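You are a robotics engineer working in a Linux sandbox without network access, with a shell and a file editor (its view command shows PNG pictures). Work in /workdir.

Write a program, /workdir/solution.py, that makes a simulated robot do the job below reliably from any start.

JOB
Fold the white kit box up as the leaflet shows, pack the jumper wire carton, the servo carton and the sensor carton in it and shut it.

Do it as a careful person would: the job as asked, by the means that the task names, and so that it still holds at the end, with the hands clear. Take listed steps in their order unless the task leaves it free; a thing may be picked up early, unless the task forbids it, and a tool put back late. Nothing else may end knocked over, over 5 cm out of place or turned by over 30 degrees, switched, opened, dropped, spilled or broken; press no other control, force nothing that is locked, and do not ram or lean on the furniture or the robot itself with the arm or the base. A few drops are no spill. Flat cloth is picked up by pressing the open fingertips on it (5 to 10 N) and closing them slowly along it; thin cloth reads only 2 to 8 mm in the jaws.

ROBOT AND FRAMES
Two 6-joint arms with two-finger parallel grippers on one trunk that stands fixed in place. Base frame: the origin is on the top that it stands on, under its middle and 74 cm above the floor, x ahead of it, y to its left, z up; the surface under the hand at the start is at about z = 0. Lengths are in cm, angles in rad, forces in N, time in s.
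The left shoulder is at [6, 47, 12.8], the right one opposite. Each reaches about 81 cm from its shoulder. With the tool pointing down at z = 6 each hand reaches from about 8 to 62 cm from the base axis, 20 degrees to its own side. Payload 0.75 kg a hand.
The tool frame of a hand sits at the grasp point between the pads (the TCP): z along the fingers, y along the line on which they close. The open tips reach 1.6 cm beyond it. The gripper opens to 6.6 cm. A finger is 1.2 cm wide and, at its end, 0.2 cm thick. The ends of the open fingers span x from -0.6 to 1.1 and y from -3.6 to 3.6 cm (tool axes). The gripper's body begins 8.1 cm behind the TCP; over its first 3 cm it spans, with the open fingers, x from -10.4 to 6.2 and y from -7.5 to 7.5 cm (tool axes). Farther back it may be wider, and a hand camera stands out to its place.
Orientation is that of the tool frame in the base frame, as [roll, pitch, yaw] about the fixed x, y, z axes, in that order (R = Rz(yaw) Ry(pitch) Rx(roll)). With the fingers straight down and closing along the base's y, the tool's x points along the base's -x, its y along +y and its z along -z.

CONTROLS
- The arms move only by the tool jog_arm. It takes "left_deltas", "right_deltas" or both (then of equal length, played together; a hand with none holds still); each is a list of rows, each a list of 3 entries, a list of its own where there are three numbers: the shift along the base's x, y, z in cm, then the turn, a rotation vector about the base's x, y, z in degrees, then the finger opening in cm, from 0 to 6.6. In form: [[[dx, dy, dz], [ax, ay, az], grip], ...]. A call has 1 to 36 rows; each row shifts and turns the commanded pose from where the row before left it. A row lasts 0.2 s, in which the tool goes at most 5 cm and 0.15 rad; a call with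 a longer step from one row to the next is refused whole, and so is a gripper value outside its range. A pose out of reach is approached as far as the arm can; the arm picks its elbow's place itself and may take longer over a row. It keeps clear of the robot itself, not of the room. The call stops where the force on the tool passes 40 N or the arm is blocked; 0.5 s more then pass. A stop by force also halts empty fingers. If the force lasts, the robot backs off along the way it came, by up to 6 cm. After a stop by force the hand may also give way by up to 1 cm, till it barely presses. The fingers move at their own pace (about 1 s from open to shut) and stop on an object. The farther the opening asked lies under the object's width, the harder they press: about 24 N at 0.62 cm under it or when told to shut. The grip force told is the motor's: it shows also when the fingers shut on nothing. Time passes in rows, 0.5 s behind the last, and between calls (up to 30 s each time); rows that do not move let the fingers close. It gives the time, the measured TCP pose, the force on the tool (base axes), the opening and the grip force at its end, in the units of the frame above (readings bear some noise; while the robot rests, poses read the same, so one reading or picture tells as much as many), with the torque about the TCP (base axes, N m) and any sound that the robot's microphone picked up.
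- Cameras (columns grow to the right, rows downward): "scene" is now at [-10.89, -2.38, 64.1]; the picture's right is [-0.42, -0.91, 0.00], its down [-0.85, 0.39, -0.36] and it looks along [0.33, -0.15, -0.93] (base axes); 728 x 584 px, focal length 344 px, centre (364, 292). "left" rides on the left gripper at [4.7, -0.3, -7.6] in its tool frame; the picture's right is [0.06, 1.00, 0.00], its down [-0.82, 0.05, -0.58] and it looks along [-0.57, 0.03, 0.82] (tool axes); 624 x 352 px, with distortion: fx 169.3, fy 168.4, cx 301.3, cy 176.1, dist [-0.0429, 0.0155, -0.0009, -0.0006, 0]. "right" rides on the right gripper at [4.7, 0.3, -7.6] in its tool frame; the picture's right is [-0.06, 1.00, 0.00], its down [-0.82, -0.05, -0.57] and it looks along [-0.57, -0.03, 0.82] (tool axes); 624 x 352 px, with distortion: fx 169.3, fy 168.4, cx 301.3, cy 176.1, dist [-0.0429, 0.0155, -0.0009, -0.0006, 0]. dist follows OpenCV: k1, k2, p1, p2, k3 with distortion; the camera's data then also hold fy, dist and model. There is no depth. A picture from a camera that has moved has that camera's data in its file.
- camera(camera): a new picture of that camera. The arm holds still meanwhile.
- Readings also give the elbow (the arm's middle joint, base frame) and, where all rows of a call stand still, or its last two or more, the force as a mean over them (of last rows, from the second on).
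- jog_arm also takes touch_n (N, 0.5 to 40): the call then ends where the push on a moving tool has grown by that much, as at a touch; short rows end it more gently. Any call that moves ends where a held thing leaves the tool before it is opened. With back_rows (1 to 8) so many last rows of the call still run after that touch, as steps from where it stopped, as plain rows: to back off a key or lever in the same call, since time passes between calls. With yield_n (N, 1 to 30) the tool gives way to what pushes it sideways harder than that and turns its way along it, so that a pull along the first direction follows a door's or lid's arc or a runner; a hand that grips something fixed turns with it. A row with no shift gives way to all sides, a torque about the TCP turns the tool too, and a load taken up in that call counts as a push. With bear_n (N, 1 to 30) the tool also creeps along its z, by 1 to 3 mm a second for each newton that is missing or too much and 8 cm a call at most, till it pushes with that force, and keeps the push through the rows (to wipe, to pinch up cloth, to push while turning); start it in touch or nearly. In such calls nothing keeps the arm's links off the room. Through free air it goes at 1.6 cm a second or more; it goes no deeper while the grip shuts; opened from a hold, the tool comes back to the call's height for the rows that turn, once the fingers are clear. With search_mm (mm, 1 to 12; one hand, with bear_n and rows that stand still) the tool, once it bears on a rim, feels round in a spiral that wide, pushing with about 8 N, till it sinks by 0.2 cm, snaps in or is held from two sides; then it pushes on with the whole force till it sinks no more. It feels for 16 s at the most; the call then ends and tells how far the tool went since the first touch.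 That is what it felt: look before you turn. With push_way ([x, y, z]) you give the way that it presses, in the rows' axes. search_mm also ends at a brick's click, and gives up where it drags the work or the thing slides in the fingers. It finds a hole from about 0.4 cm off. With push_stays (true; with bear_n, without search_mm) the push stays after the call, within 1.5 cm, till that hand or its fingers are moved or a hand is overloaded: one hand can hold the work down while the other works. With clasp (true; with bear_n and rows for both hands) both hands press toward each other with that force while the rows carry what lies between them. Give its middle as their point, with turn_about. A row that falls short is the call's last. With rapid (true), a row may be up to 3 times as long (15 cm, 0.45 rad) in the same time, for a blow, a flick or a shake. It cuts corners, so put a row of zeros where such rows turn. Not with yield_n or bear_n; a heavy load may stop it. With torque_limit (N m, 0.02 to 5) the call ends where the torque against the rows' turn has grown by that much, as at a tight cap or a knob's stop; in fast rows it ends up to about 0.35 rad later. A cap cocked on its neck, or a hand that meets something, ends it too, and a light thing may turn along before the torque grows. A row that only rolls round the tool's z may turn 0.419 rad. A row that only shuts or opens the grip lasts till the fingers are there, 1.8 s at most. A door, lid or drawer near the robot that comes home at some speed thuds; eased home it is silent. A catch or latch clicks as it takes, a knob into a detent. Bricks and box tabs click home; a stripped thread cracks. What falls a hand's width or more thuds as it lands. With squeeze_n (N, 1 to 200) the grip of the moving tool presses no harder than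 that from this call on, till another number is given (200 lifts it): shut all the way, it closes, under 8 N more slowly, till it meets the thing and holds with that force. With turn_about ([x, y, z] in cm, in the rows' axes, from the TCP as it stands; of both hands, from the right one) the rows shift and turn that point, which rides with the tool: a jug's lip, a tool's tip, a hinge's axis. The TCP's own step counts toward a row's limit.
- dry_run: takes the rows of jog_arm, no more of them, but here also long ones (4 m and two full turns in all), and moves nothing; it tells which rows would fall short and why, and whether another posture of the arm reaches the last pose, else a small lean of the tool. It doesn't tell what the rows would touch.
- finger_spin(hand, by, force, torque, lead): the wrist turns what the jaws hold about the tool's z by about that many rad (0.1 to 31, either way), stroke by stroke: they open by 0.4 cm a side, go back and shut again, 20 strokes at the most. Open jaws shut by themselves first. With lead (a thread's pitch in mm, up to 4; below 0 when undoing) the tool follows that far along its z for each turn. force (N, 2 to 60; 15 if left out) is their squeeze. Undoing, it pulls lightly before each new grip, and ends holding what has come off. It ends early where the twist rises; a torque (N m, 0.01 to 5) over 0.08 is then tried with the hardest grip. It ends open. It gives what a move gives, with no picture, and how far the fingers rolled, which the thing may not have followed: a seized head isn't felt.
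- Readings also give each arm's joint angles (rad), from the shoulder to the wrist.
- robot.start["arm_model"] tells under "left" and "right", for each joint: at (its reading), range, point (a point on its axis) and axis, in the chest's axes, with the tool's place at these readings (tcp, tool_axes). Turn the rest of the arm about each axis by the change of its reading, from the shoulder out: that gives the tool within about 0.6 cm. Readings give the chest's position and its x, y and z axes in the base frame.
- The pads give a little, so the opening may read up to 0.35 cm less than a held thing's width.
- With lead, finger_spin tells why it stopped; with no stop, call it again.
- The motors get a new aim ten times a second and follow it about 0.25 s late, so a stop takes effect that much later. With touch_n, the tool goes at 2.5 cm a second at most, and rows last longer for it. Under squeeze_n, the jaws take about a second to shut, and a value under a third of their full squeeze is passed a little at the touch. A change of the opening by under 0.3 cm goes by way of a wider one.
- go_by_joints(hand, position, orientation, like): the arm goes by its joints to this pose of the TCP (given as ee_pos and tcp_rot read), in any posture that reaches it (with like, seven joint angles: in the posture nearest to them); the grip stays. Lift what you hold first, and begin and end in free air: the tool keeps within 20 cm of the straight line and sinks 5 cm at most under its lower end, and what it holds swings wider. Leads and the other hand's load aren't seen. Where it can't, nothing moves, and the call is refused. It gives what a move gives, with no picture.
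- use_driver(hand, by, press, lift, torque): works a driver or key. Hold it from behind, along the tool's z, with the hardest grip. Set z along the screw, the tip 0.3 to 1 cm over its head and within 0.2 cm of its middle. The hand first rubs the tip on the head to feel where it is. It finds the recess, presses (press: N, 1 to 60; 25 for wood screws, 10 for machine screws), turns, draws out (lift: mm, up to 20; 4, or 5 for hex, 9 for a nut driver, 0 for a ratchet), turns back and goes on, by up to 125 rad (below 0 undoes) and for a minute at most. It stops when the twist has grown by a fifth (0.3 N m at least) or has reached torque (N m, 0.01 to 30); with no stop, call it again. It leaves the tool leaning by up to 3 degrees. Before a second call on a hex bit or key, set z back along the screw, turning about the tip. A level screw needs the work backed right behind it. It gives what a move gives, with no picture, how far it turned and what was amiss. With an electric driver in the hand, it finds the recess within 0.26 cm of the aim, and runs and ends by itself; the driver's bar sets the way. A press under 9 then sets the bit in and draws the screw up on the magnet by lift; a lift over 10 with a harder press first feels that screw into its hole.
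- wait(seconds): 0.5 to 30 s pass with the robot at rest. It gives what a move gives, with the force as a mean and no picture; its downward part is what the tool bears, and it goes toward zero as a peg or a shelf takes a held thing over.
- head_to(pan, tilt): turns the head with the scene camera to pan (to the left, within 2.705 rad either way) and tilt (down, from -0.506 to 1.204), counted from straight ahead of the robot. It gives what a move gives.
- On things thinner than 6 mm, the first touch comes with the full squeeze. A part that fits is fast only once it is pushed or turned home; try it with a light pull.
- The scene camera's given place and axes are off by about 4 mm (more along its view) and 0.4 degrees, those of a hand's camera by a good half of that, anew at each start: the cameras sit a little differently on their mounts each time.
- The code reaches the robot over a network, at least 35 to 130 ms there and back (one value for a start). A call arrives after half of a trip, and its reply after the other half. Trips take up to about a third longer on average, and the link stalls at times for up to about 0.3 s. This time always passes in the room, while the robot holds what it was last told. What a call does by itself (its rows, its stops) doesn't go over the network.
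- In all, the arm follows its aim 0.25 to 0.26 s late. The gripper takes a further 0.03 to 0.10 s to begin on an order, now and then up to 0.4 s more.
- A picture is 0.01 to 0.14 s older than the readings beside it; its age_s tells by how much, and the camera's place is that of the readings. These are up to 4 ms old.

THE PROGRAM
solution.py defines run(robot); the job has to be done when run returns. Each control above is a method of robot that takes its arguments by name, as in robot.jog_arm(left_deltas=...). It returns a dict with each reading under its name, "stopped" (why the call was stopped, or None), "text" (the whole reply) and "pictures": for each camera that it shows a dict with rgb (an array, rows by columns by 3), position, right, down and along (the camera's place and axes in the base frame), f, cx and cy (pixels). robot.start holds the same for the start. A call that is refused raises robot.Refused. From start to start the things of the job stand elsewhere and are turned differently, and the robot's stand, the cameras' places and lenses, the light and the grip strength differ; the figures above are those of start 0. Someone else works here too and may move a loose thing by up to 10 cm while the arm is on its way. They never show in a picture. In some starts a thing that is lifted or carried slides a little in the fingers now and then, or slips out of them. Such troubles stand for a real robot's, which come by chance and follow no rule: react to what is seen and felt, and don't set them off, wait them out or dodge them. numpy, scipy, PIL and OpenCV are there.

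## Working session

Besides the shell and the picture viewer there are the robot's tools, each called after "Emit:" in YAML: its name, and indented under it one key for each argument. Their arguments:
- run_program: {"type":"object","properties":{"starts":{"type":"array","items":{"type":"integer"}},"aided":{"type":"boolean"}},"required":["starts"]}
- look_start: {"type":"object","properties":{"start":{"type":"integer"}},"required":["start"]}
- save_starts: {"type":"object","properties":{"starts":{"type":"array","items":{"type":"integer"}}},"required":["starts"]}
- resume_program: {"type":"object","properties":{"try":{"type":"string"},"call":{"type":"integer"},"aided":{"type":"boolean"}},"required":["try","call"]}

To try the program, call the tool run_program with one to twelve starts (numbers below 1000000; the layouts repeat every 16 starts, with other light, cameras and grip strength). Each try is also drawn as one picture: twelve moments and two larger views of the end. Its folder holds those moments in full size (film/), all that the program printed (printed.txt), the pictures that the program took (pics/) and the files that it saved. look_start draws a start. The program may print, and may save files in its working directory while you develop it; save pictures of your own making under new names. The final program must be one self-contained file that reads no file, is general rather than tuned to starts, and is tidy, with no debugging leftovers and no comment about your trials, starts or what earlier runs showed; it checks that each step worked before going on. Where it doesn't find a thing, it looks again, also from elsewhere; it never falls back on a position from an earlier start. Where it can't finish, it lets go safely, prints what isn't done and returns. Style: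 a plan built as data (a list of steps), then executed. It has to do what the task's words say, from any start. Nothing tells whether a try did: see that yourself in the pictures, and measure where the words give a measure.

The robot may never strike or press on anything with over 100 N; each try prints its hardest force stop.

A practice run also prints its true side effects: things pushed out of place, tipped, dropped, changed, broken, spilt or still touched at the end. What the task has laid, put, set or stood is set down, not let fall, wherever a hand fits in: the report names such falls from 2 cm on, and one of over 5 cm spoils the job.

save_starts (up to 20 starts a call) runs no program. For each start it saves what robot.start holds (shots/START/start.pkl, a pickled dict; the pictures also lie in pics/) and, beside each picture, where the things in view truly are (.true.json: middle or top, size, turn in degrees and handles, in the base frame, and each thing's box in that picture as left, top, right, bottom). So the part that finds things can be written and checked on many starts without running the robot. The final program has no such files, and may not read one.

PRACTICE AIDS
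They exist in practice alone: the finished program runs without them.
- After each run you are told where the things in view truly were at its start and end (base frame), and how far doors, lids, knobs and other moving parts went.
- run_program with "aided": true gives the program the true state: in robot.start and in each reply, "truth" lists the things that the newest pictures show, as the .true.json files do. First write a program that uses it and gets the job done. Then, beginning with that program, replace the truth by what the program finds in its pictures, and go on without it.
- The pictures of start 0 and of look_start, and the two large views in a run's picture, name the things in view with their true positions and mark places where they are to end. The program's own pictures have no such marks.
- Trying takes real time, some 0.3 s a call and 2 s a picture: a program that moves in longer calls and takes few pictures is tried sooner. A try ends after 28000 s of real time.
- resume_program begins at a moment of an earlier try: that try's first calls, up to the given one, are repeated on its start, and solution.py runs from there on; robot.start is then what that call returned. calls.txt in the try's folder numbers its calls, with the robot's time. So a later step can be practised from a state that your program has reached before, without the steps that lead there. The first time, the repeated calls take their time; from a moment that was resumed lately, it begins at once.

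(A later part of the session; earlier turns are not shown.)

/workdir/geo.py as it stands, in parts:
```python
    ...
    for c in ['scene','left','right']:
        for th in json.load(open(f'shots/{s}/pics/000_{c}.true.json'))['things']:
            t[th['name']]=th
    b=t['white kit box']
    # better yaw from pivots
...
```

View /workdir/runs/002_start2/film.png

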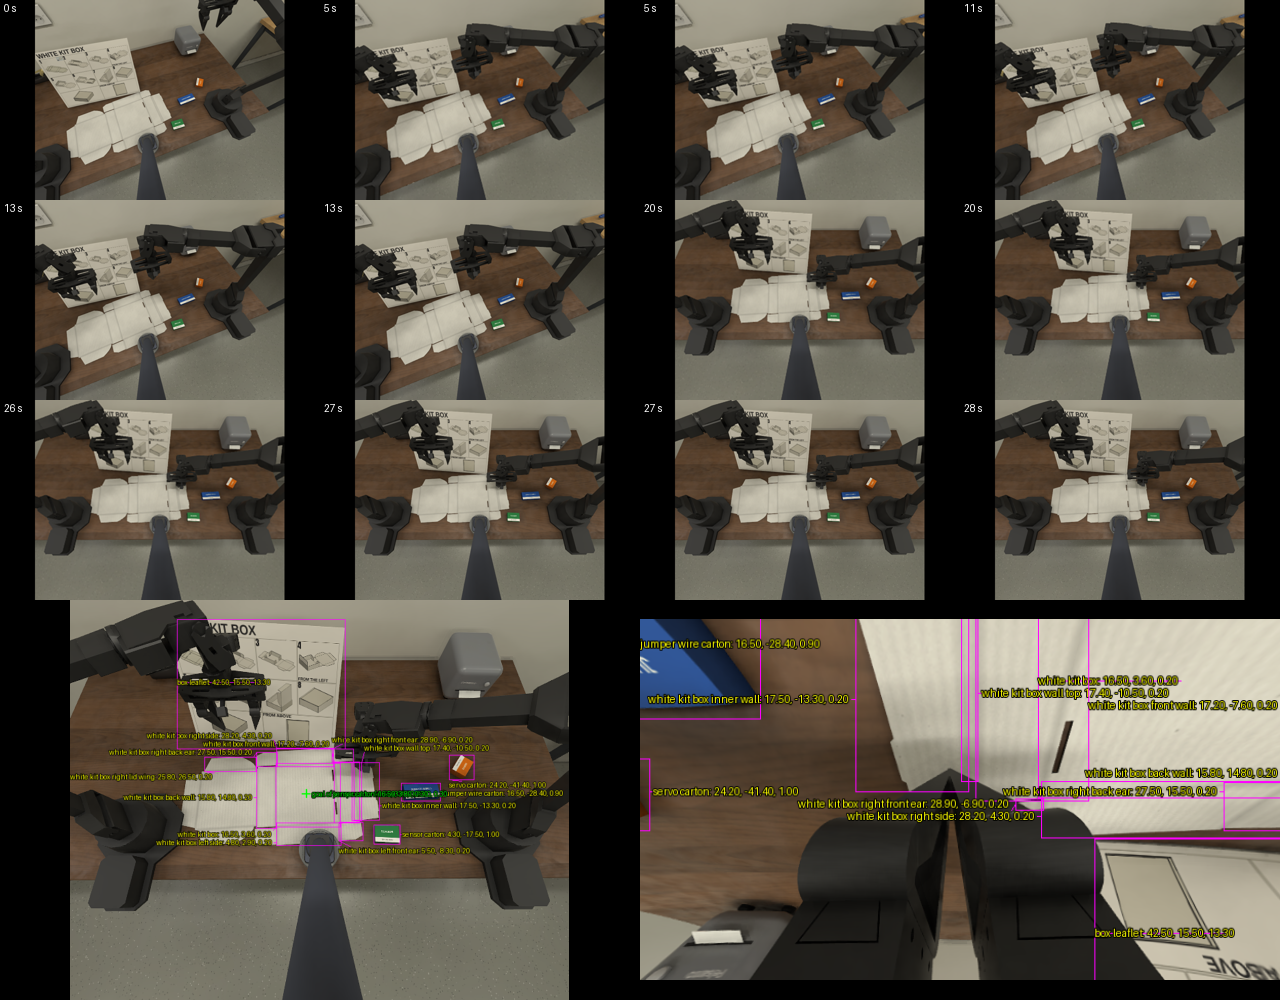

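```bash
cd /workdir; python3 -c "
from PIL import Image
d='runs/002_start2/pics/'
im=Image.new('RGB',(1248,704+0))
for i,n in enumerate(['018_left','019_right','025_right','031_left']):
    im.paste(Image.open(d+n+'.png'),((i%2)*624,(i//2)*352))
im.save('pics/a.png')
a=Image.open('shots/12/pics/000_scene.png').crop((110,0,510,170)).resize((1600,680),Image.LANCZOS).point(lambda v:min(255,int(255*(v/255)**0.55)))
b=Image.open('shots/8/pics/000_scene.png').crop((370,10,530,180)).resize((640,680),Image.LANCZOS).point(lambda v:min(255,int(255*(v/255)**0.55)))
c=Image.open('shots/6/pics/000_scene.png').crop((340,0,500,170)).resize((640,680),Image.LANCZOS).point(lambda v:min(255,int(255*(v/255)**0.55)))
im=Image.new('RGB',(1600,1360)); im.paste(a,(0,0)); im.paste(b,(0,680)); im.paste(c,(640,680)); im.resize((1200,1020)).save('pics/b.png')
"
```

```text
(no output)
```

View /workdir/pics/a.png

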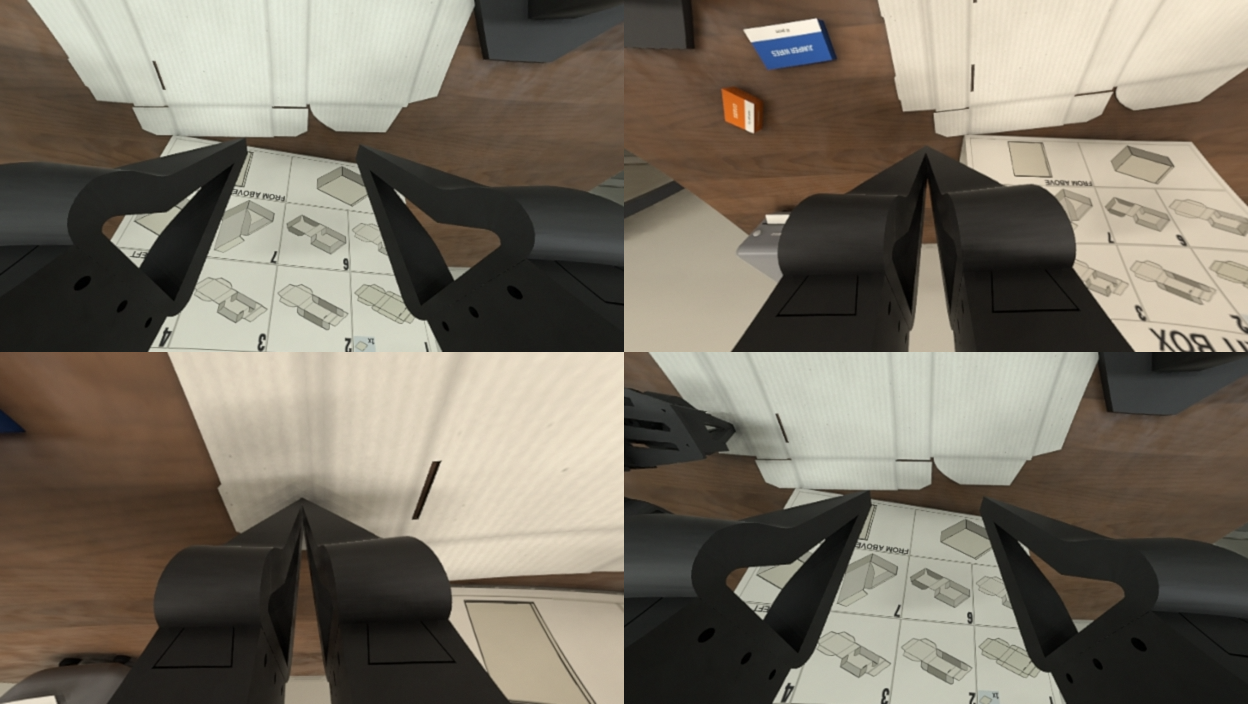

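View /workdir/pics/b.png

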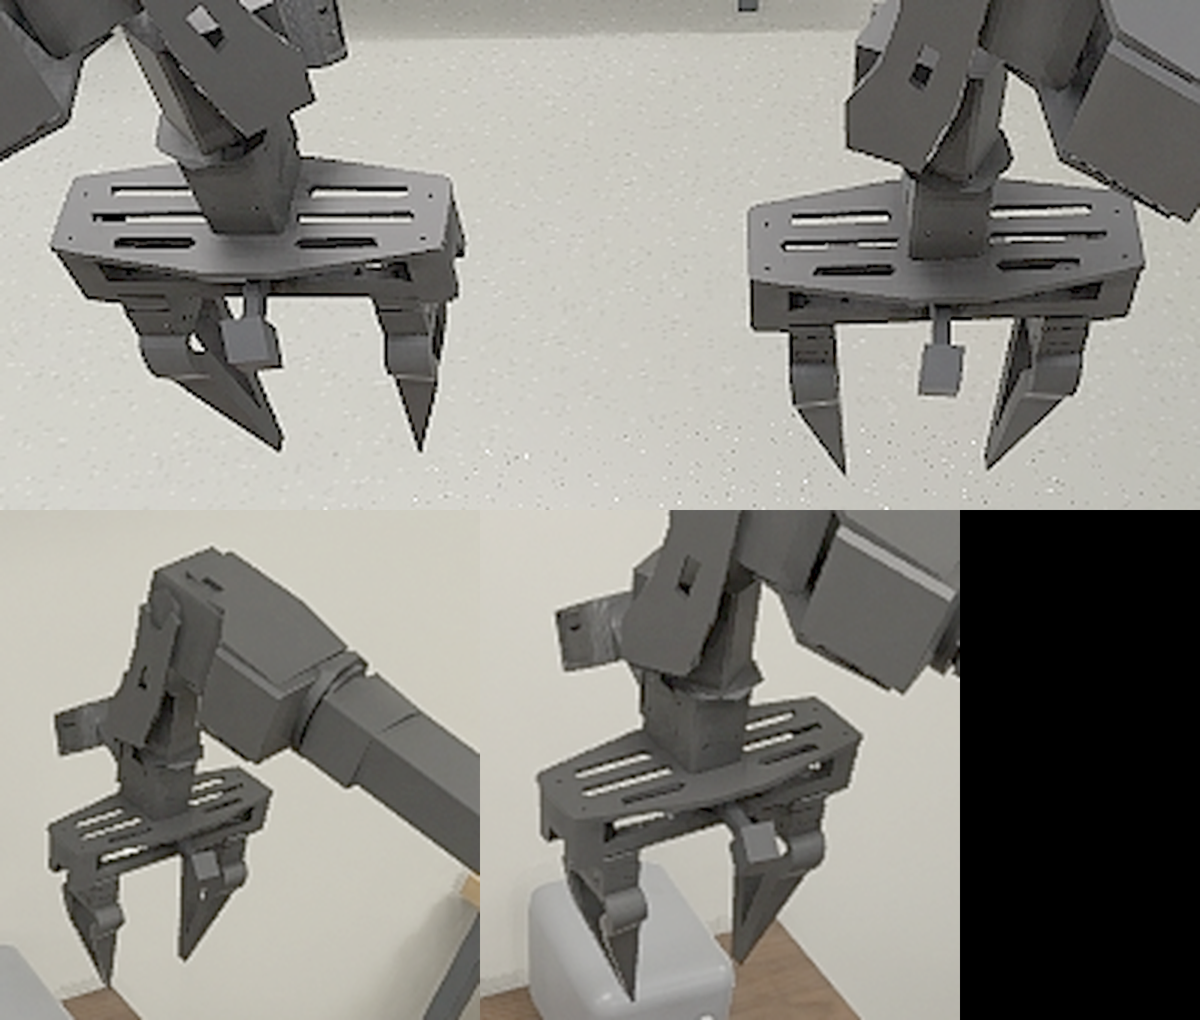

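```bash
cd /workdir; cat > ortho.py <<'E'
import pickle,json,numpy as np,cv2
S=25
xs=np.arange(-17,17,1/S); ys=np.arange(-22,37,1/S)
X,Y=np.meshgrid(xs,ys,indexing='ij')
def truth(s):
    t={}
    for c in ['scene','left','right']:
        for th in json.load(open(f'shots/{s}/pics/000_{c}.true.json'))['things']: t[th['name']]=th
    return t
ims=[]
for s in [0,2,6,8,10,11,12,7,13]:
    t=truth(s); b=t['white kit box']; a=np.radians(b['yaw'])
    p=pickle.load(open(f'shots/{s}/start.pkl','rb'))['pictures']['scene']
    P=np.stack([b['centre'][0]+np.cos(a)*X-np.sin(a)*Y,b['centre'][1]+np.sin(a)*X+np.cos(a)*Y,0*X+0.3],-1)-p['position']
    u=p['cx']+p['f']*(P@p['right'])/(P@p['along']); v=p['cy']+p['f']*(P@p['down'])/(P@p['along'])
    im=cv2.remap(p['rgb'][...,2].astype(np.float32),u.astype(np.float32)-.5,v.astype(np.float32)-.5,cv2.INTER_CUBIC)
    im/=np.median(im[300:500,400:700]); ims.append(im)
ref=ims[2]; out=[]
for im in ims:
    W=np.eye(3,dtype=np.float32)
    try:
        _,W=cv2.findTransformECC(cv2.GaussianBlur(np.clip(ref,.4,1),(0,0),3),cv2.GaussianBlur(np.clip(im,.4,1),(0,0),3),W,cv2.MOTION_HOMOGRAPHY,(3,60,1e-5),None,1)
    except Exception as e: print(e)
    out.append(cv2.warpPerspective(im,W,im.shape[::-1],flags=cv2.INTER_LINEAR+cv2.WARP_INVERSE_MAP))
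m=np.median(out,0)
im=cv2.cvtColor(np.clip((m-.2)*290,0,255).astype(np.uint8),cv2.COLOR_GRAY2BGR)
for y in range(-20,37,5): cv2.line(im,((y+22)*S,0),((y+22)*S,15),(0,255,255)); cv2.putText(im,str(y),((y+22)*S+2,25),0,.5,(0,255,255))
for x in range(-15,17,5): cv2.line(im,(0,(x+17)*S),(15,(x+17)*S),(0,255,255)); cv2.putText(im,str(x),(18,(x+17)*S),0,.5,(0,255,255))
cv2.imwrite('pics/a.png',im); np.save('pics/ortho.npy',m)
E
python3 ortho.py
```

```text
(no output)
```

View /workdir/pics/a.png

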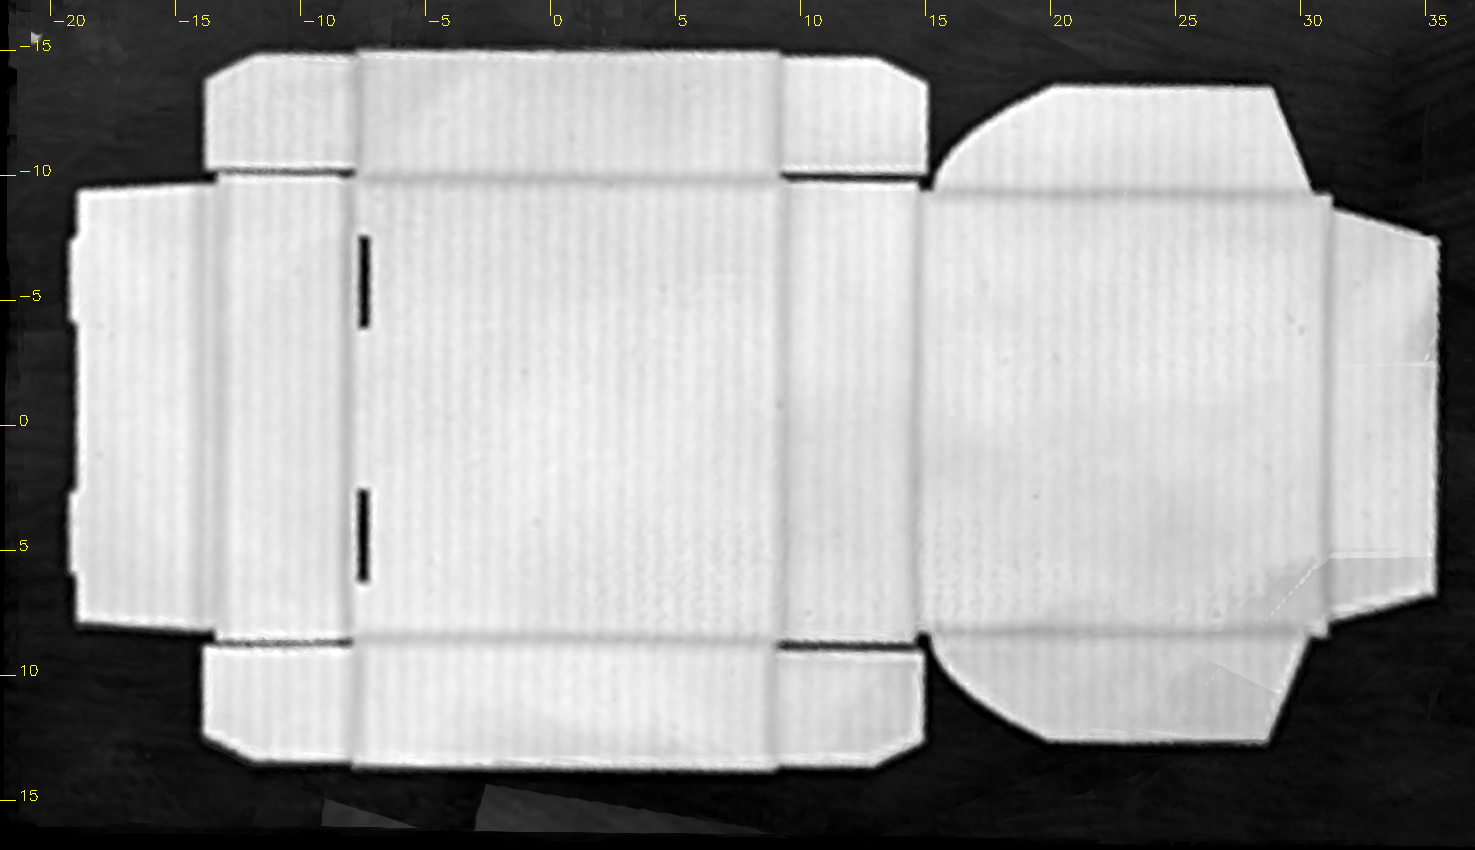

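```bash
mkdir -p /workdir/src; cd /workdir; cat > src/core0.py <<'E'
import math, time, pickle
import cv2
import numpy as np
from scipy.spatial.transform import Rotation

HANDS = ("left", "right")
X, Y, Z = np.eye(3)
def vec(*a): return np.array(a, float)
def unit(v): return np.asarray(v, float) / np.linalg.norm(v)
def turn(axis, deg): return Rotation.from_rotvec(unit(axis) * math.radians(deg)).as_matrix()
def rotvec(R): return Rotation.from_matrix(R).as_rotvec()
def rotmat(v): return Rotation.from_rotvec(v).as_matrix()
def frame(z, y):
    z = unit(z); y = unit(y - z * np.dot(y, z))
    return np.column_stack([np.cross(y, z), y, z])

def ik(hand, p, R):
    s = 1 if hand == "right" else -1
    w = p - 20.0 * R[:, 2] - vec(6, -47 * s, 12.8)
    az = math.atan2(w[1], w[0]); r = math.hypot(w[0], w[1]); d = math.hypot(r, w[2])
    a, b = 30.6, 30.0
    if d > a + b: return None
    el = math.acos(np.clip((d*d - a*a - b*b) / (2*a*b), -1, 1))
    up = math.atan2(r, w[2]) - math.atan2(b*math.sin(el), a + b*math.cos(el))
    q2, q3 = up - 0.197, el + 0.197
    M = (turn(Z, math.degrees(az)) @ turn(Y, math.degrees(q2 + q3))).T @ R
    q5 = math.acos(np.clip(M[2, 2], -1, 1)); q4 = math.atan2(M[1, 2], M[0, 2]); q6 = math.atan2(M[2, 1], -M[2, 0])
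    return vec(s*az, q2, q3, s*q4, q5, s*q6)

class Arms:
    def __init__(s, robot):
        s.robot = robot; s.r = robot.start; s.log = []
        s.cmd = {h: [*s.pose(h), float(s.r[h + "_finger_gap"])] for h in HANDS}
        for h in HANDS: s.cmd[h][2] = min(6.6, max(0, s.cmd[h][2]))
    def pose(s, h):
        return np.array(s.r[h + "_ee_pos"], float), Rotation.from_euler("xyz", s.r[h + "_tcp_rot"]).as_matrix()
    def force(s, h): return np.array(s.r[h + "_ft_force"], float)
    def rows(s, h, path, step, ang, about):
        p, R, g = s.cmd[h]; out = []
        for p1, R1, g1 in path:
            p1 = p if p1 is None else np.asarray(p1, float); R1 = R if R1 is None else R1; g1 = g if g1 is None else g1
            rv = rotvec(R1 @ R.T)
            n = max(1, math.ceil(max(np.linalg.norm(p1 - p) / step, np.linalg.norm(rv) / ang) - 1e-6))
            for i in range(1, n + 1):
                out.append((p + (p1 - p) * i / n, rotmat(rv * i / n) @ R, g1))
            p, R, g = p1, R1, g1
        return out
    def move(s, paths, step=3.0, ang=0.12, about=None, **opt):
        rows = {h: s.rows(h, P, step, ang, about) for h, P in paths.items()}
        n = max(map(len, rows.values()))
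        for h in rows: rows[h] += [rows[h][-1]] * (n - len(rows[h]))
        for i in range(0, n, 36):
            kw = {}
            for h in rows:
                p, R, g = s.cmd[h]; L = []
                for p1, R1, g in rows[h][i:i + 36]:
                    L.append([(p1 - p).tolist(), np.degrees(rotvec(R1 @ R.T)).tolist(), float(g)]); p, R = p1, R1
                kw[h + "_deltas"] = L; s.cmd[h] = [p, R, g]
            s.r = s.robot.jog_arm(**kw, **opt)
            extra = [l for l in s.r["text"].split("\n") if not l.startswith(("time_s", "left_", "right_", "chest", "head", "left joints", "right joints"))]
            if extra: print("   !", s.r["time_s"], extra)
            if s.r["stopped"]:
                for h in rows:
                    pm, Rm = s.pose(h)
                    k = int(np.argmin([np.linalg.norm(q[0] - pm) + 10*np.linalg.norm(rotvec(q[1] @ Rm.T)) for q in rows[h][i:i + 36]]))
                    s.cmd[h] = [pm, rows[h][i + k][1], rows[h][i + k][2]]
                return False
        return True
    def servo(s, h, p, R=None, n=2, gain=0.8):
        for _ in range(n):
            pm, Rm = s.pose(h); c = s.cmd[h]
            s.move({h: [(c[0] + gain * (p - pm), c[1] if R is None else rotmat(gain * rotvec(R @ Rm.T)) @ c[1], None)]})
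    def look(s, cam, tag=""):
        r = s.robot.camera(camera=cam)
        pic = r["pictures"][cam]
        s.truth = {t["name"].replace("white kit box ", ""): t for t in r.get("truth", [])}
        s.log.append(dict(cam=cam, tag=tag, pic=pic, r={k: v for k, v in s.r.items() if k not in ("pictures", "truth", "text")}, truth=r.get("truth"), cmd={h: list(v) for h, v in s.cmd.items()}))
        return pic
    def save(s): pickle.dump(s.log, open("log.pkl", "wb"))
    def say(s, tag, *hs):
        for h in hs:
            p, R = s.pose(h); c = s.cmd[h]
            print(f"{s.r['time_s']:6.1f} {tag} {h[0]} p={np.round(p,2)} d={np.round(p-c[0],2)} dr={np.round(np.degrees(rotvec(R@c[1].T)),1)} F={s.force(h)} gap={s.r[h+'_finger_gap']}")
    def angles(s, tag=""):
        s.look("scene", tag)
        b = s.truth.get("white kit box")
        print("   ", tag, b and (b["centre"], b["yaw"], b["tilt"]), {k: t["now"] for k, t in s.truth.items() if "now" in t and abs(t["now"]) > 0.9})
E
cat > src/e1.py <<'E'
def run(robot):
    A = Arms(robot)
    robot.head_to(pan=0, tilt=0.0)
    pic = A.look("scene"); print(pic["position"], pic["along"])
    c = pic["position"]
    p = vec(c[0] + 24, 6, c[2] - 14)
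    robot.head_to(pan=0, tilt=0.4)
    R0 = frame(unit(vec(0,1,0)), vec(-1,0,0))
    print(ik("right", p, R0))
    r = robot.go_by_joints(hand="right", position=p.tolist(), orientation=Rotation.from_matrix(R0).as_euler("xyz").tolist())
    A.r = r; A.cmd["right"] = [p, R0, 6.6]; print(r["right_joint angles"])
    for a in (0, 30, 60, 90, 120):
        A.move({"right": [(p, turn(Y, a) @ R0, 0)]}); A.move({"right": [(None, None, 0)]*4}); A.say("x", "right"); A.look("scene")
    for a in (90, 60, 30, 0, -30,-60):
        A.move({"right": [(p, turn(Y, a) @ R0, 6.6)]}); A.move({"right": [(None, None, 6.6)]*4}); A.say("x", "right"); A.look("scene")
    print(A.r["right_joint angles"], ik("right", *A.pose("right")), A.r["left_joint angles"], ik("left", *A.pose("left")))
    A.save()
E
cat src/core0.py src/e1.py > solution.py
```

```text
(no output)
```

Emit:
run_program:
  starts: [2]

```text
start 2: the program ran to its end; ended at 41 s after 37 calls; force stops 0; side effects: none; picture: runs/003_start2/film.png
truly, at the start (base frame, cm): white kit box middle [16.5, 3.7, 0.2], turned 4.0 degrees; jumper wire carton middle [16.5, -28.4, 0.9], turned -87.0 degrees; white kit box inside top [16.5, 3.9, 0.3], turned 4.0 degrees; servo carton middle [24.2, -41.4, 1.0], turned 143.0 degrees; sensor carton middle [4.3, -17.5, 1.0], turned -93.0 degrees; label printer power button middle [48.1, -50.2, 8.3], slid to -0.0 (shut 0.0, open 0.2); tape dispenser middle [62.5, 50.0, 3.6], turned -87.0 degrees; white kit box right lid wing middle [25.7, 26.6, 0.2], turned to 0.0 degrees (shut 90.0, open 0.0); box leaflet middle [42.5, 15.5, 13.3], turned -95.0 degrees; white kit box lid flap middle [14.4, 35.8, 0.2], turned to 0.0 degrees (shut 90.0, open 0.0); label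 printer middle [56.9, -47.0, 6.5], turned -92.0 degrees; white kit box lid middle [15.1, 25.6, 0.2], turned to 0.0 degrees (shut 90.0, open 0.0); white kit box right back ear middle [27.4, 15.6, 0.2], turned to 0.0 degrees (shut 90.0, open 0.0); white kit box back wall middle [15.8, 14.9, 0.2], turned to -0.0 degrees (shut 90.0, open 0.0)
truly, at the end (base frame, cm): tape dispenser middle [62.5, 50.0, 3.6], turned -87.0 degrees; seventh socket switch middle [68.5, 36.5, 33.7], turned to -7.0 degrees (shut -7.0, open 7.0); box leaflet middle [42.5, 15.5, 13.3], turned -95.0 degrees; eighth socket switch middle [68.5, 33.5, 33.7], turned to 7.0 degrees (shut -7.0, open 7.0); white kit box right back ear middle [27.4, 15.6, 0.2], turned to 0.0 degrees (shut 90.0, open 0.0)
truly, parts that move: label printer power button slides from 0 (shut) to 2 (open) mm: -0 at the start, -0 to -0 on the way, -0 at the end; white kit box right lid wing turns from 90 (shut) to 0 (open) degrees: 0 at the start, 0 to 0 on the way, 0 at the end; white kit box lid flap turns from 90 (shut) to 0 (open) degrees: 0 at the start, 0 to 0 on the way, 0 at the end; white kit box lid turns from 90 (shut) to 0 (open) degrees: 0 at the start, 0 to 0 on the way, 0 at the end; white kit box right back ear turns from 90 (shut) to 0 (open) degrees: 0 at the start, 0 to 0 on the way, 0 at the end; white kit box back wall turns from 90 (shut) to 0 (open) degrees: -0 at the start, -0 to -0 on the way, -0 at the end; seventh socket switch turns from -7 (shut) to 7 (open) degrees: -7 at the start, -7 to -7 on the way, -7 at the end; eighth socket switch turns from -7 (shut) to 7 (open) degrees: 7 at the start, 7 to 7 on the way, 7 at the end
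[-6.870e+00  1.000e-02  7.419e+01] [ 1.e+00  1.e-03 -8.e-04]
[ 1.24550452  0.19559321  0.68425487  0.48677106  0.75214117 -0.36878959]
<frozen runpy>:88: UserWarning: Gimbal lock detected. Setting third angle to zero since it is not possible to uniquely determine all angles.
[1.241, 0.199, 0.0, 0.696, 0.483, 0.763, -0.367]
   8.4 x r p=[17.23  6.39 59.49] d=[ 0.1   0.39 -0.7 ] dr=[-0.7  0.1  0.2] F=[ -6.7 -13.9 -15.2] gap=0.0
  11.5 x r p=[17.36  6.48 59.39] d=[ 0.23  0.48 -0.8 ] dr=[-0.9 -0.3 -0.1] F=[1.6 1.8 5.9] gap=0.0
  14.6 x r p=[17.36  6.52 59.4 ] d=[ 0.23  0.52 -0.79] dr=[-1.   0.4 -0.2] F=[ -5.  -12.8 -15.5] gap=0.0
  17.8 x r p=[17.37  6.54 59.37] d=[ 0.24  0.54 -0.82] dr=[-1.  -0.1 -0.1] F=[-0.1 -0.3  2.7] gap=0.0
  21.1 x r p=[17.39  6.55 59.33] d=[ 0.26  0.55 -0.86] dr=[-1.1  0.4 -0.3] F=[-3.  -8.7 -9.6] gap=0.0
  24.8 x r p=[17.27  6.44 59.41] d=[ 0.14  0.44 -0.78] dr=[-1.2  0.5  0.1] F=[ -3.7 -11.1 -10.7] gap=6.59
  27.9 x r p=[17.37  6.48 59.38] d=[ 0.24  0.48 -0.81] dr=[-1.3  0.8 -0.2] F=[-2.2 -6.7 -5.7] gap=6.59
  31.0 x r p=[17.31  6.52 59.37] d=[ 0.18  0.52 -0.82] dr=[-1.1  0.5  0. ] F=[2.1 1.2 4.7] gap=6.59
  34.2 x r p=[17.35  6.51 59.35] d=[ 0.22  0.51 -0.84] dr=[-1.2  0.7 -0.2] F=[ -3.4  -9.7 -11.1] gap=6.59
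  37.3 x r p=[17.4   6.63 59.24] d=[ 0.27  0.63 -0.95] dr=[-1.1  0.4 -0.2] F=[2.4 2.4 6.1] gap=6.59
  40.4 x r p=[17.37  6.61 59.17] d=[ 0.24  0.61 -1.02] dr=[-1.3  0.3 -0.2] F=[ 0.4 -0.9  0.4] gap=6.59
[1.246, 0.211, 0.0, 0.686, 0.478, 0.759, -1.41] [ 1.24611749  0.20535793  0.69388449  0.47982697  0.75484168 -1.41150019] [-0.003, -0.068, 0.0, 1.73, 0.002, 1.491, -0.005] [-2.11953442e-03 -7.01426866e-02  1.73089816e+00  1.56050657e-03
  1.49084312e+00 -3.83664161e-03]
```

```bash
cd /workdir; cat > t.py <<'E'
import pickle,numpy as np,cv2
from scipy.spatial.transform import Rotation
L=pickle.load(open('runs/003_start2/log.pkl','rb'))[1:]
S=22
out=[]
for k in [0,1,2,3,4,5,6,7,8,9,10]:
    e=L[k]; p=e['pic']; R=Rotation.from_euler('xyz',e['r']['right_tcp_rot']).as_matrix(); t=np.array(e['r']['right_ee_pos'])
    v=R.T@(p['position']-t); print(k,np.round(v,1), round(np.degrees(np.arctan2(v[1],v[0]))))
def view(k,ax):
    e=L[k]; p=e['pic']; R=Rotation.from_euler('xyz',e['r']['right_tcp_rot']).as_matrix(); t=np.array(e['r']['right_ee_pos'])
    A,Zz=np.meshgrid(np.arange(-12,10,1/S),np.arange(-23,4,1/S),indexing='ij')
    P=t+A[...,None]*R[:,ax]+Zz[...,None]*R[:,2]-p['position']
    u=p['cx']+p['f']*(P@p['right'])/(P@p['along']); v=p['cy']+p['f']*(P@p['down'])/(P@p['along'])
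    im=cv2.remap(p['rgb'],u.astype(np.float32)-.5,v.astype(np.float32)-.5,cv2.INTER_CUBIC)
    im=(255*(im/255.)**.5).astype(np.uint8)
    for z in range(-22,4,2):
        for a in range(-12,10,2): cv2.circle(im,((z+23)*S,(a+12)*S),2 if a and z else 3,(255,0,0) if a and z else (0,0,255),-1)
    return im
cv2.imwrite('pics/a.png',np.vstack([np.hstack([view(1,0),view(4,1)]),np.hstack([view(7,0),view(10,1)])])[...,::-1])
E
python3 t.py
```

```text
0 [-10.8  23.9  -6.4] 114
1 [ 2.4 26.2 -6.7] 85
2 [15.4 21.3 -6.8] 54
3 [24.  11.  -6.8] 25
4 [26.2 -2.7 -6.9] -6
5 [24.  10.7 -6.6] 24
6 [15.6 21.2 -6.8] 54
7 [ 2.7 26.2 -6.7] 84
8 [-10.6  24.1  -6.8] 114
9 [-21.5  15.4  -6.9] 144
10 [-26.3   2.5  -6.9] 175
```

View /workdir/pics/a.png

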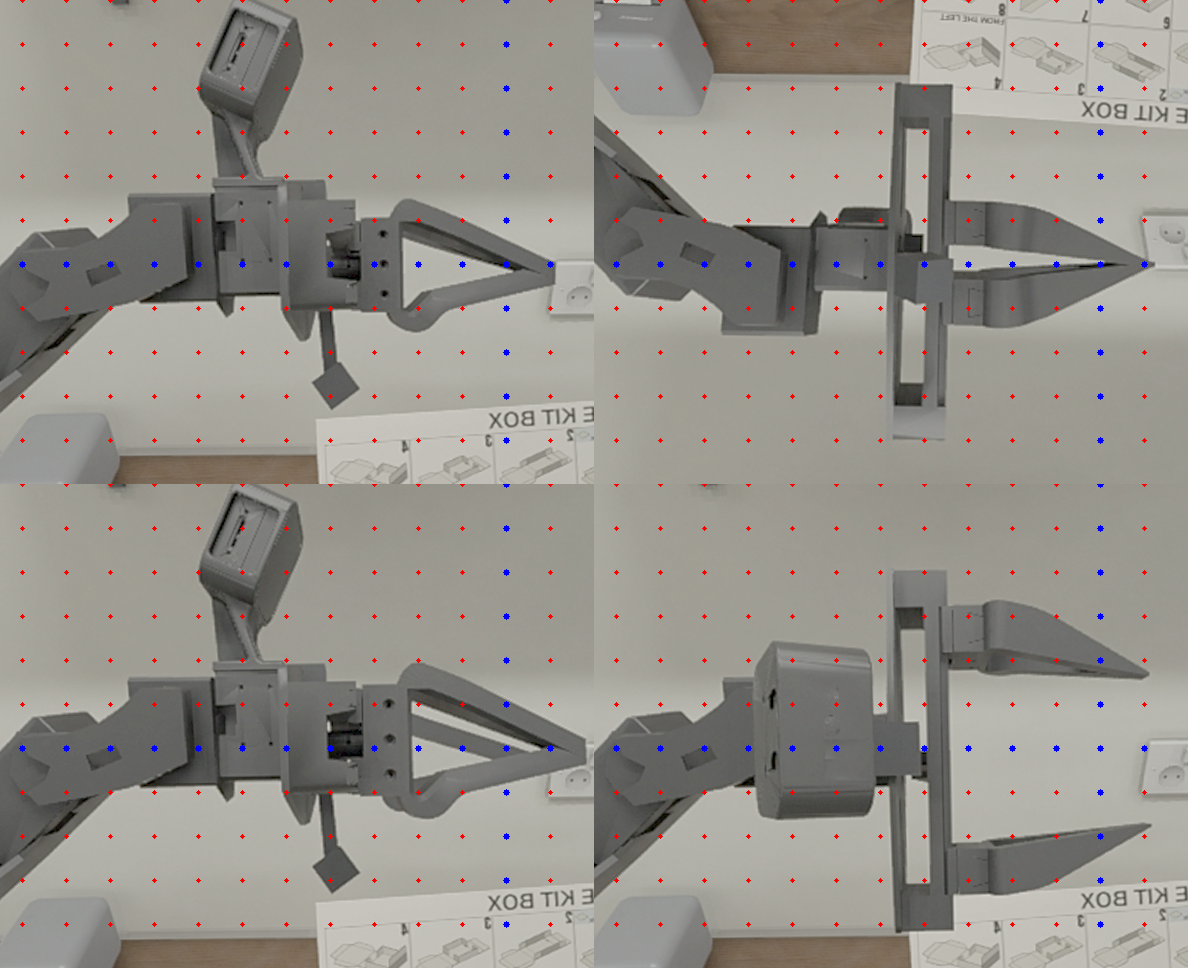

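```bash
cd /workdir; cat >> src/core0.py <<'E'

def tr(A):
    return {t["name"].replace("white kit box ", ""): t for t in A.r.get("truth", [])}
def ang(A):
    T = tr(A); b = T.get("white kit box")
    return (b and (b["centre"], b["yaw"], b["tilt"])), {"".join(w[0] for w in k.split()): t["now"] for k, t in T.items() if "now" in t and abs(t["now"]) > 0.9 and "switch" not in k}
class Box:
    def __init__(s, A):
        T = tr(A) or {t["name"].replace("white kit box ", ""): t for t in A.robot.start["truth"]}
        b = T["white kit box"]; s.c = vec(*b["centre"][:2], 0); s.R = turn(Z, b["yaw"])
    def at(s, pt, R, local=(0.25, 0, 1.65), g=None):
        Rw = s.R @ R
        return (s.c + s.R @ np.asarray(pt, float) - Rw @ np.asarray(local, float), Rw, g)
def tool(yaw, lx=0, ly=0):
    """camera side points to yaw; body leans toward +x by lx, +y by ly"""
    z = -unit(vec(math.tan(math.radians(lx)), math.tan(math.radians(ly)), 1))
    x = vec(math.cos(math.radians(yaw)), math.sin(math.radians(yaw)), 0)
    y = np.cross(-Z, x)
    return frame(z, y)
E
cat > src/e2.py <<'E'
def run(robot):
    A = Arms(robot); B = Box(A)
    A.r = robot.head_to(pan=0, tilt=1.2)
    H = tool(90, 10, -25); T = tool(-90, -15, 20)
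    loc = np.array([0.25, 3.3, 1.65]); 
    if (T @ loc)[0] > 0: loc[1] *= -1
    print(ik("right", *B.at((0,-5,0.3), H)[:2]), ik("left", *B.at((-15,4,0.3), T, loc)[:2]))
    A.move({"left": [B.at((-15.5, 4, 10), T, loc, 6.6)]})
    A.move({"right": [B.at((0, -5, 8), H, g=0)]})
    A.look("left"); A.look("right"); A.look("scene")
    A.move({"right": [B.at((0, -5, 1.5), H, g=0)], "left": [B.at((-15.5, 4, 1.5), T, loc, 6.6)]}, step=1.5)
    A.say("over", "left", "right")
    A.move({"right": [B.at((0, -5, -1.2), H, g=0)], "left": [B.at((-15.5, 4, -0.5), T, loc, 6.6)]}, step=0.5)
    A.say("down", "left", "right"); A.look("left"); A.look("right")
    def arc(th, r): return B.at((-9.15 - r*math.cos(math.radians(th)), 4, 0.15 + r*math.sin(math.radians(th))), T, loc, 6.6)
    A.move({"left": [B.at((-13.5, 4, -0.2), T, loc, 6.6)]}, step=0.4); A.say("in", "left"); print(ang(A)); A.look("left")
    for th, r in ((10, 4.2), (20, 4.0), (40, 3.8), (60, 3.8)):
        A.move({"left": [arc(th, r)]}, step=0.4); A.say(f"th{th}", "left"); print(ang(A))
    A.look("left"); A.look("scene")
    for th in (90, 110, 130):
        A.move({"left": [arc(t, 3.8) for t in range(60, th + 1, 10)]}, step=0.7); A.say(f"th{th}", "left"); print(ang(A))
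        A.move({"left": [arc(t, 3.8) for t in range(th, 29, -10)]}, step=1); print(" back", ang(A))
        A.r = robot.wait(seconds=5); print(" 5s", ang(A))
    A.look("left"); A.look("scene")
    A.r = robot.wait(seconds=20); print(" 20s", ang(A))
    A.save()
E
cat src/core0.py src/e2.py > solution.py
```

```text
(no output)
```

Emit:
run_program:
  starts: [6]
  aided: true

```text
start 6: the program ran to its end; ended at 70 s after 30 calls; force stops 0; side effects: pack box is still touched; picture: runs/004_start6/film.png
truly, at the start (base frame, cm): white kit box middle [25.4, 4.9, 0.2], turned -19.0 degrees; jumper wire carton middle [-0.2, -17.0, 0.9], turned -109.0 degrees; white kit box inside top [25.5, 5.1, 0.3], turned -19.0 degrees; servo carton middle [24.9, -26.6, 1.0], turned 128.0 degrees; sensor carton middle [34.3, -16.8, 1.0], turned 23.0 degrees; white kit box right side middle [36.4, 1.0, 0.2], turned to -0.0 degrees (shut 90.0, open 0.0); white kit box right back ear middle [40.1, 11.6, 0.2], turned to 0.0 degrees (shut 90.0, open 0.0); box leaflet middle [55.9, 6.4, 13.3], turned -91.0 degrees; white kit box right front ear middle [32.7, -9.6, 0.2], turned to -0.0 degrees (shut 90.0, open 0.0); white kit box back wall middle [29.1, 15.5, 0.2], turned to -0.0 degrees (shut 90.0, open 0.0); white kit box front wall middle [21.7, -5.7, 0.2], turned to 0.0 degrees (shut 90.0, open 0.0); white kit box wall top middle [20.7, -8.4, 0.2], turned to 0.0 degrees (shut 90.0, open 0.0); white kit box inner wall middle [19.8, -11.1, 0.2], turned to 0.0 degrees (shut 90.0, open 0.0); white kit box right lid wing middle [42.9, 22.4, 0.2], turned to 0.0 degrees (shut 90.0, open 0.0); white kit box left side middle [14.3, 8.8, 0.2], turned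 to 0.0 degrees (shut 90.0, open 0.0); white kit box lid middle [32.7, 25.6, 0.2], turned to 0.0 degrees (shut 90.0, open 0.0)
truly, at the end (base frame, cm): white kit box middle [25.6, 5.6, 0.2], turned -19.0 degrees; jumper wire carton middle [-0.2, -17.0, 0.9], turned -109.0 degrees; white kit box inside top [25.6, 5.7, 0.3], turned -19.0 degrees; servo carton middle [24.9, -26.6, 1.0], turned 128.0 degrees; sensor carton middle [34.3, -16.8, 1.0], turned 23.0 degrees; white kit box front wall middle [21.9, -5.0, 0.2], turned to 0.0 degrees (shut 90.0, open 0.0); white kit box left side middle [14.5, 9.4, 0.2], turned to 0.0 degrees (shut 90.0, open 0.0); white kit box wall top middle [21.0, -7.8, 0.2], turned to -0.0 degrees (shut 90.0, open 0.0); white kit box left back ear middle [18.2, 20.0, 0.2], turned to 0.0 degrees (shut 90.0, open 0.0); white kit box inner wall middle [20.0, -10.5, 0.2], turned to -0.0 degrees (shut 90.0, open 0.0); white kit box right front ear middle [33.0, -8.9, 0.2], turned to 0.0 degrees (shut 90.0, open 0.0); white kit box left front ear middle [10.8, -1.2, 0.2], turned to 0.0 degrees (shut 90.0, open 0.0); white kit box right side middle [36.7, 1.7, 0.2], turned to 0.1 degrees (shut 90.0, open 0.0); white kit box back wall middle [29.2, 16.2, 0.2], turned to 0.0 degrees (shut 90.0, open 0.0); white kit box left lid wing middle [22.7, 30.1, 0.2], turned to 0.0 degrees (shut 90.0, open 0.0); white kit box right back ear middle [40.3, 12.3, 0.2], turned to 0.0 degrees (shut 90.0, open 0.0)
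truly, parts that move: white kit box right side turns from 90 (shut) to 0 (open) degrees: -0 at the start, -0 to 0.1 on the way, 0.1 at the end; white kit box right back ear turns from 90 (shut) to 0 (open) degrees: 0 at the start, 0 to 0 on the way, 0 at the end; white kit box right front ear turns from 90 (shut) to 0 (open) degrees: -0 at the start, -0 to -0 on the way, 0 at the end; white kit box back wall turns from 90 (shut) to 0 (open) degrees: -0 at the start, -0 to -0 on the way, 0 at the end; white kit box front wall turns from 90 (shut) to 0 (open) degrees: 0 at the start, 0 to 0 on the way, 0 at the end; white kit box wall top turns from 90 (shut) to 0 (open) degrees: 0 at the start, 0 to 0 on the way, -0 at the end; white kit box inner wall turns from 90 (shut) to 0 (open) degrees: 0 at the start, 0 to 0 on the way, -0 at the end; white kit box right lid wing turns from 90 (shut) to 0 (open) degrees: 0 at the start, 0 to 0 on the way, 0 at the end
[1.12149742 0.4161144  1.80891199 0.41316919 0.53791025 2.67255824] [ 1.30085703  0.00470779  2.3932004  -0.04331632  0.31968363  2.62194204]
  10.1 over l p=[14.95 14.    5.09] d=[-0.09  0.18  1.41] dr=[ 0.3 -1.2  0.6] F=[ 0.5 -1.2  5.6] gap=6.6
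  10.1 over r p=[23.64 -0.99  3.11] d=[-0.08 -0.21  0.24] dr=[-1.2 -0.4 -0.1] F=[1.9 2.1 6. ] gap=0.0
  12.1 down l p=[14.93 13.91  2.96] d=[-0.11  0.09  1.28] dr=[ 0.3 -1.2  0.5] F=[ 0.8 -0.1  5.9] gap=6.6
  12.1 down r p=[23.8  -0.47  2.  ] d=[0.08 0.31 1.83] dr=[ 0.7 -1.  -0.1] F=[-1.7 -4.3 19.4] gap=0.0
  14.0 in l p=[16.62 13.67  2.86] d=[-0.31  0.5   0.88] dr=[ 0.8 -1.1  0.5] F=[-3.8  8.9  1.5] gap=6.6
(([25.6, 5.5, 0.2], -19.0, 0), {})
  15.2 th10 l p=[16.82 13.85  3.04] d=[-0.31  0.75 -0.01] dr=[ 2.2 -0.6  0.4] F=[-0.9  0.3 -8.6] gap=6.6
(([25.6, 5.5, 0.2], -19.0, 0), {})
  16.2 th20 l p=[17.15 13.73  3.52] d=[-0.34  0.76 -0.17] dr=[ 2.5 -0.6  0.4] F=[-1.   0.2 -9.4] gap=6.6
(([25.6, 5.5, 0.2], -19.0, 0), {})
  17.6 th40 l p=[17.96 13.32  4.59] d=[-0.33  0.62 -0.18] dr=[ 2.4 -0.6  0.4] F=[ 0.1 -0.5 -8.8] gap=6.6
(([25.6, 5.5, 0.2], -19.0, 0), {})
  18.9 th60 l p=[18.94 12.92  5.44] d=[-0.3   0.55 -0.18] dr=[ 2.2 -0.5  0.4] F=[-0.5  0.2 -8.6] gap=6.6
(([25.6, 5.5, 0.2], -19.0, 0), {})
  20.5 th90 l p=[20.73 12.27  6.78] d=[-0.31  0.52  0.65] dr=[ 1.1 -0.9  0.4] F=[-3.8  6.8 -1.1] gap=6.6
(([25.6, 5.5, 0.2], -19.0, 0), {})
 back (([25.6, 5.5, 0.2], -19.0, 0), {})
 5s (([25.6, 5.5, 0.2], -19.0, 0), {})
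  30.2 th110 l p=[21.99 11.85  6.7 ] d=[-0.28  0.52  0.8 ] dr=[ 0.9 -1.   0.5] F=[-5.4  9.1 -0.5] gap=6.6
(([25.6, 5.5, 0.2], -19.0, 0), {})
 back (([25.6, 5.5, 0.2], -19.0, 0), {})
 5s (([25.6, 5.5, 0.2], -19.0, 0), {})
  40.7 th130 l p=[22.96 11.48  6.04] d=[-0.39  0.52  0.8 ] dr=[ 1.3 -1.   0.6] F=[-5.3  7.4  2.1] gap=6.6
(([25.6, 5.5, 0.2], -19.0, 0), {})
 back (([25.6, 5.5, 0.2], -19.0, 0), {})
 5s (([25.6, 5.5, 0.2], -19.0, 0), {})
 20s (([25.6, 5.6, 0.2], -19.0, 0), {})
```

```bash
cd /workdir; cat > src/e3.py <<'E'
def run(robot):
    A = Arms(robot); B = Box(A); rng = np.random.default_rng(1)
    A.r = robot.head_to(pan=0, tilt=1.2)
    rec = []
    def note(h, tag):
        rec.append(dict(h=h, tag=tag, cmd=list(A.cmd[h]), r={k: v for k, v in A.r.items() if k not in ("pictures", "truth", "text")}))
    def park(h):
        s = 1 if h == "left" else -1
        return (vec(24, 34*s, 22), tool(180), 6.6)
    A.move({h: [park(h)] for h in HANDS}); A.look("scene")
    for h in HANDS:
        s = 1 if h == "left" else -1
        k = 0; yaw = 180
        while k < 22:
            y2 = yaw + rng.uniform(-60, 60)
            R = tool(y2, rng.uniform(-25, 25), s*rng.uniform(-10, 35))
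            p = vec(B.c[0] + rng.uniform(-6, 10), B.c[1] + rng.uniform(-16, 20)*np.sign(B.R[1,1]), rng.uniform(5.5, 13))
            q = ik(h, p, R); q0 = ik(h, *A.cmd[h][:2])
            if q is None or q[2] < 0.5 or q[4] < 0.4 or abs(q[5]) > 2.9 or abs(q[5]-q0[5]) > 2 or p[1]*s < -12: continue
            k += 1; yaw = y2
            A.move({h: [(p, R, 6.6)]}); note(h, "big")
            A.look(h)
            d = rng.normal(0, 1, 3); d[2] = abs(d[2]) * (1 if k % 2 else -0.7)
            A.move({h: [(p + 1.8*unit(d), R, 6.6)]}, step=0.6); note(h, "small")
            if k % 3 == 0: A.look(h)
            if k % 7 == 0:
                A.r = robot.wait(seconds=4); note(h, "wait")
        A.move({h: [(A.cmd[h][0] + 8*Z, None, None)]})
        q = ik(h, *A.cmd[h][:2])
        A.move({h: [(None, tool((yaw+180)/2), None), park(h)]})
    A.save(); pickle.dump(rec, open("rec.pkl", "wb"))
    robot.head_to(pan=0, tilt=-0.5)
E
cat src/core0.py src/e3.py > solution.py
```

```text
(no output)
```

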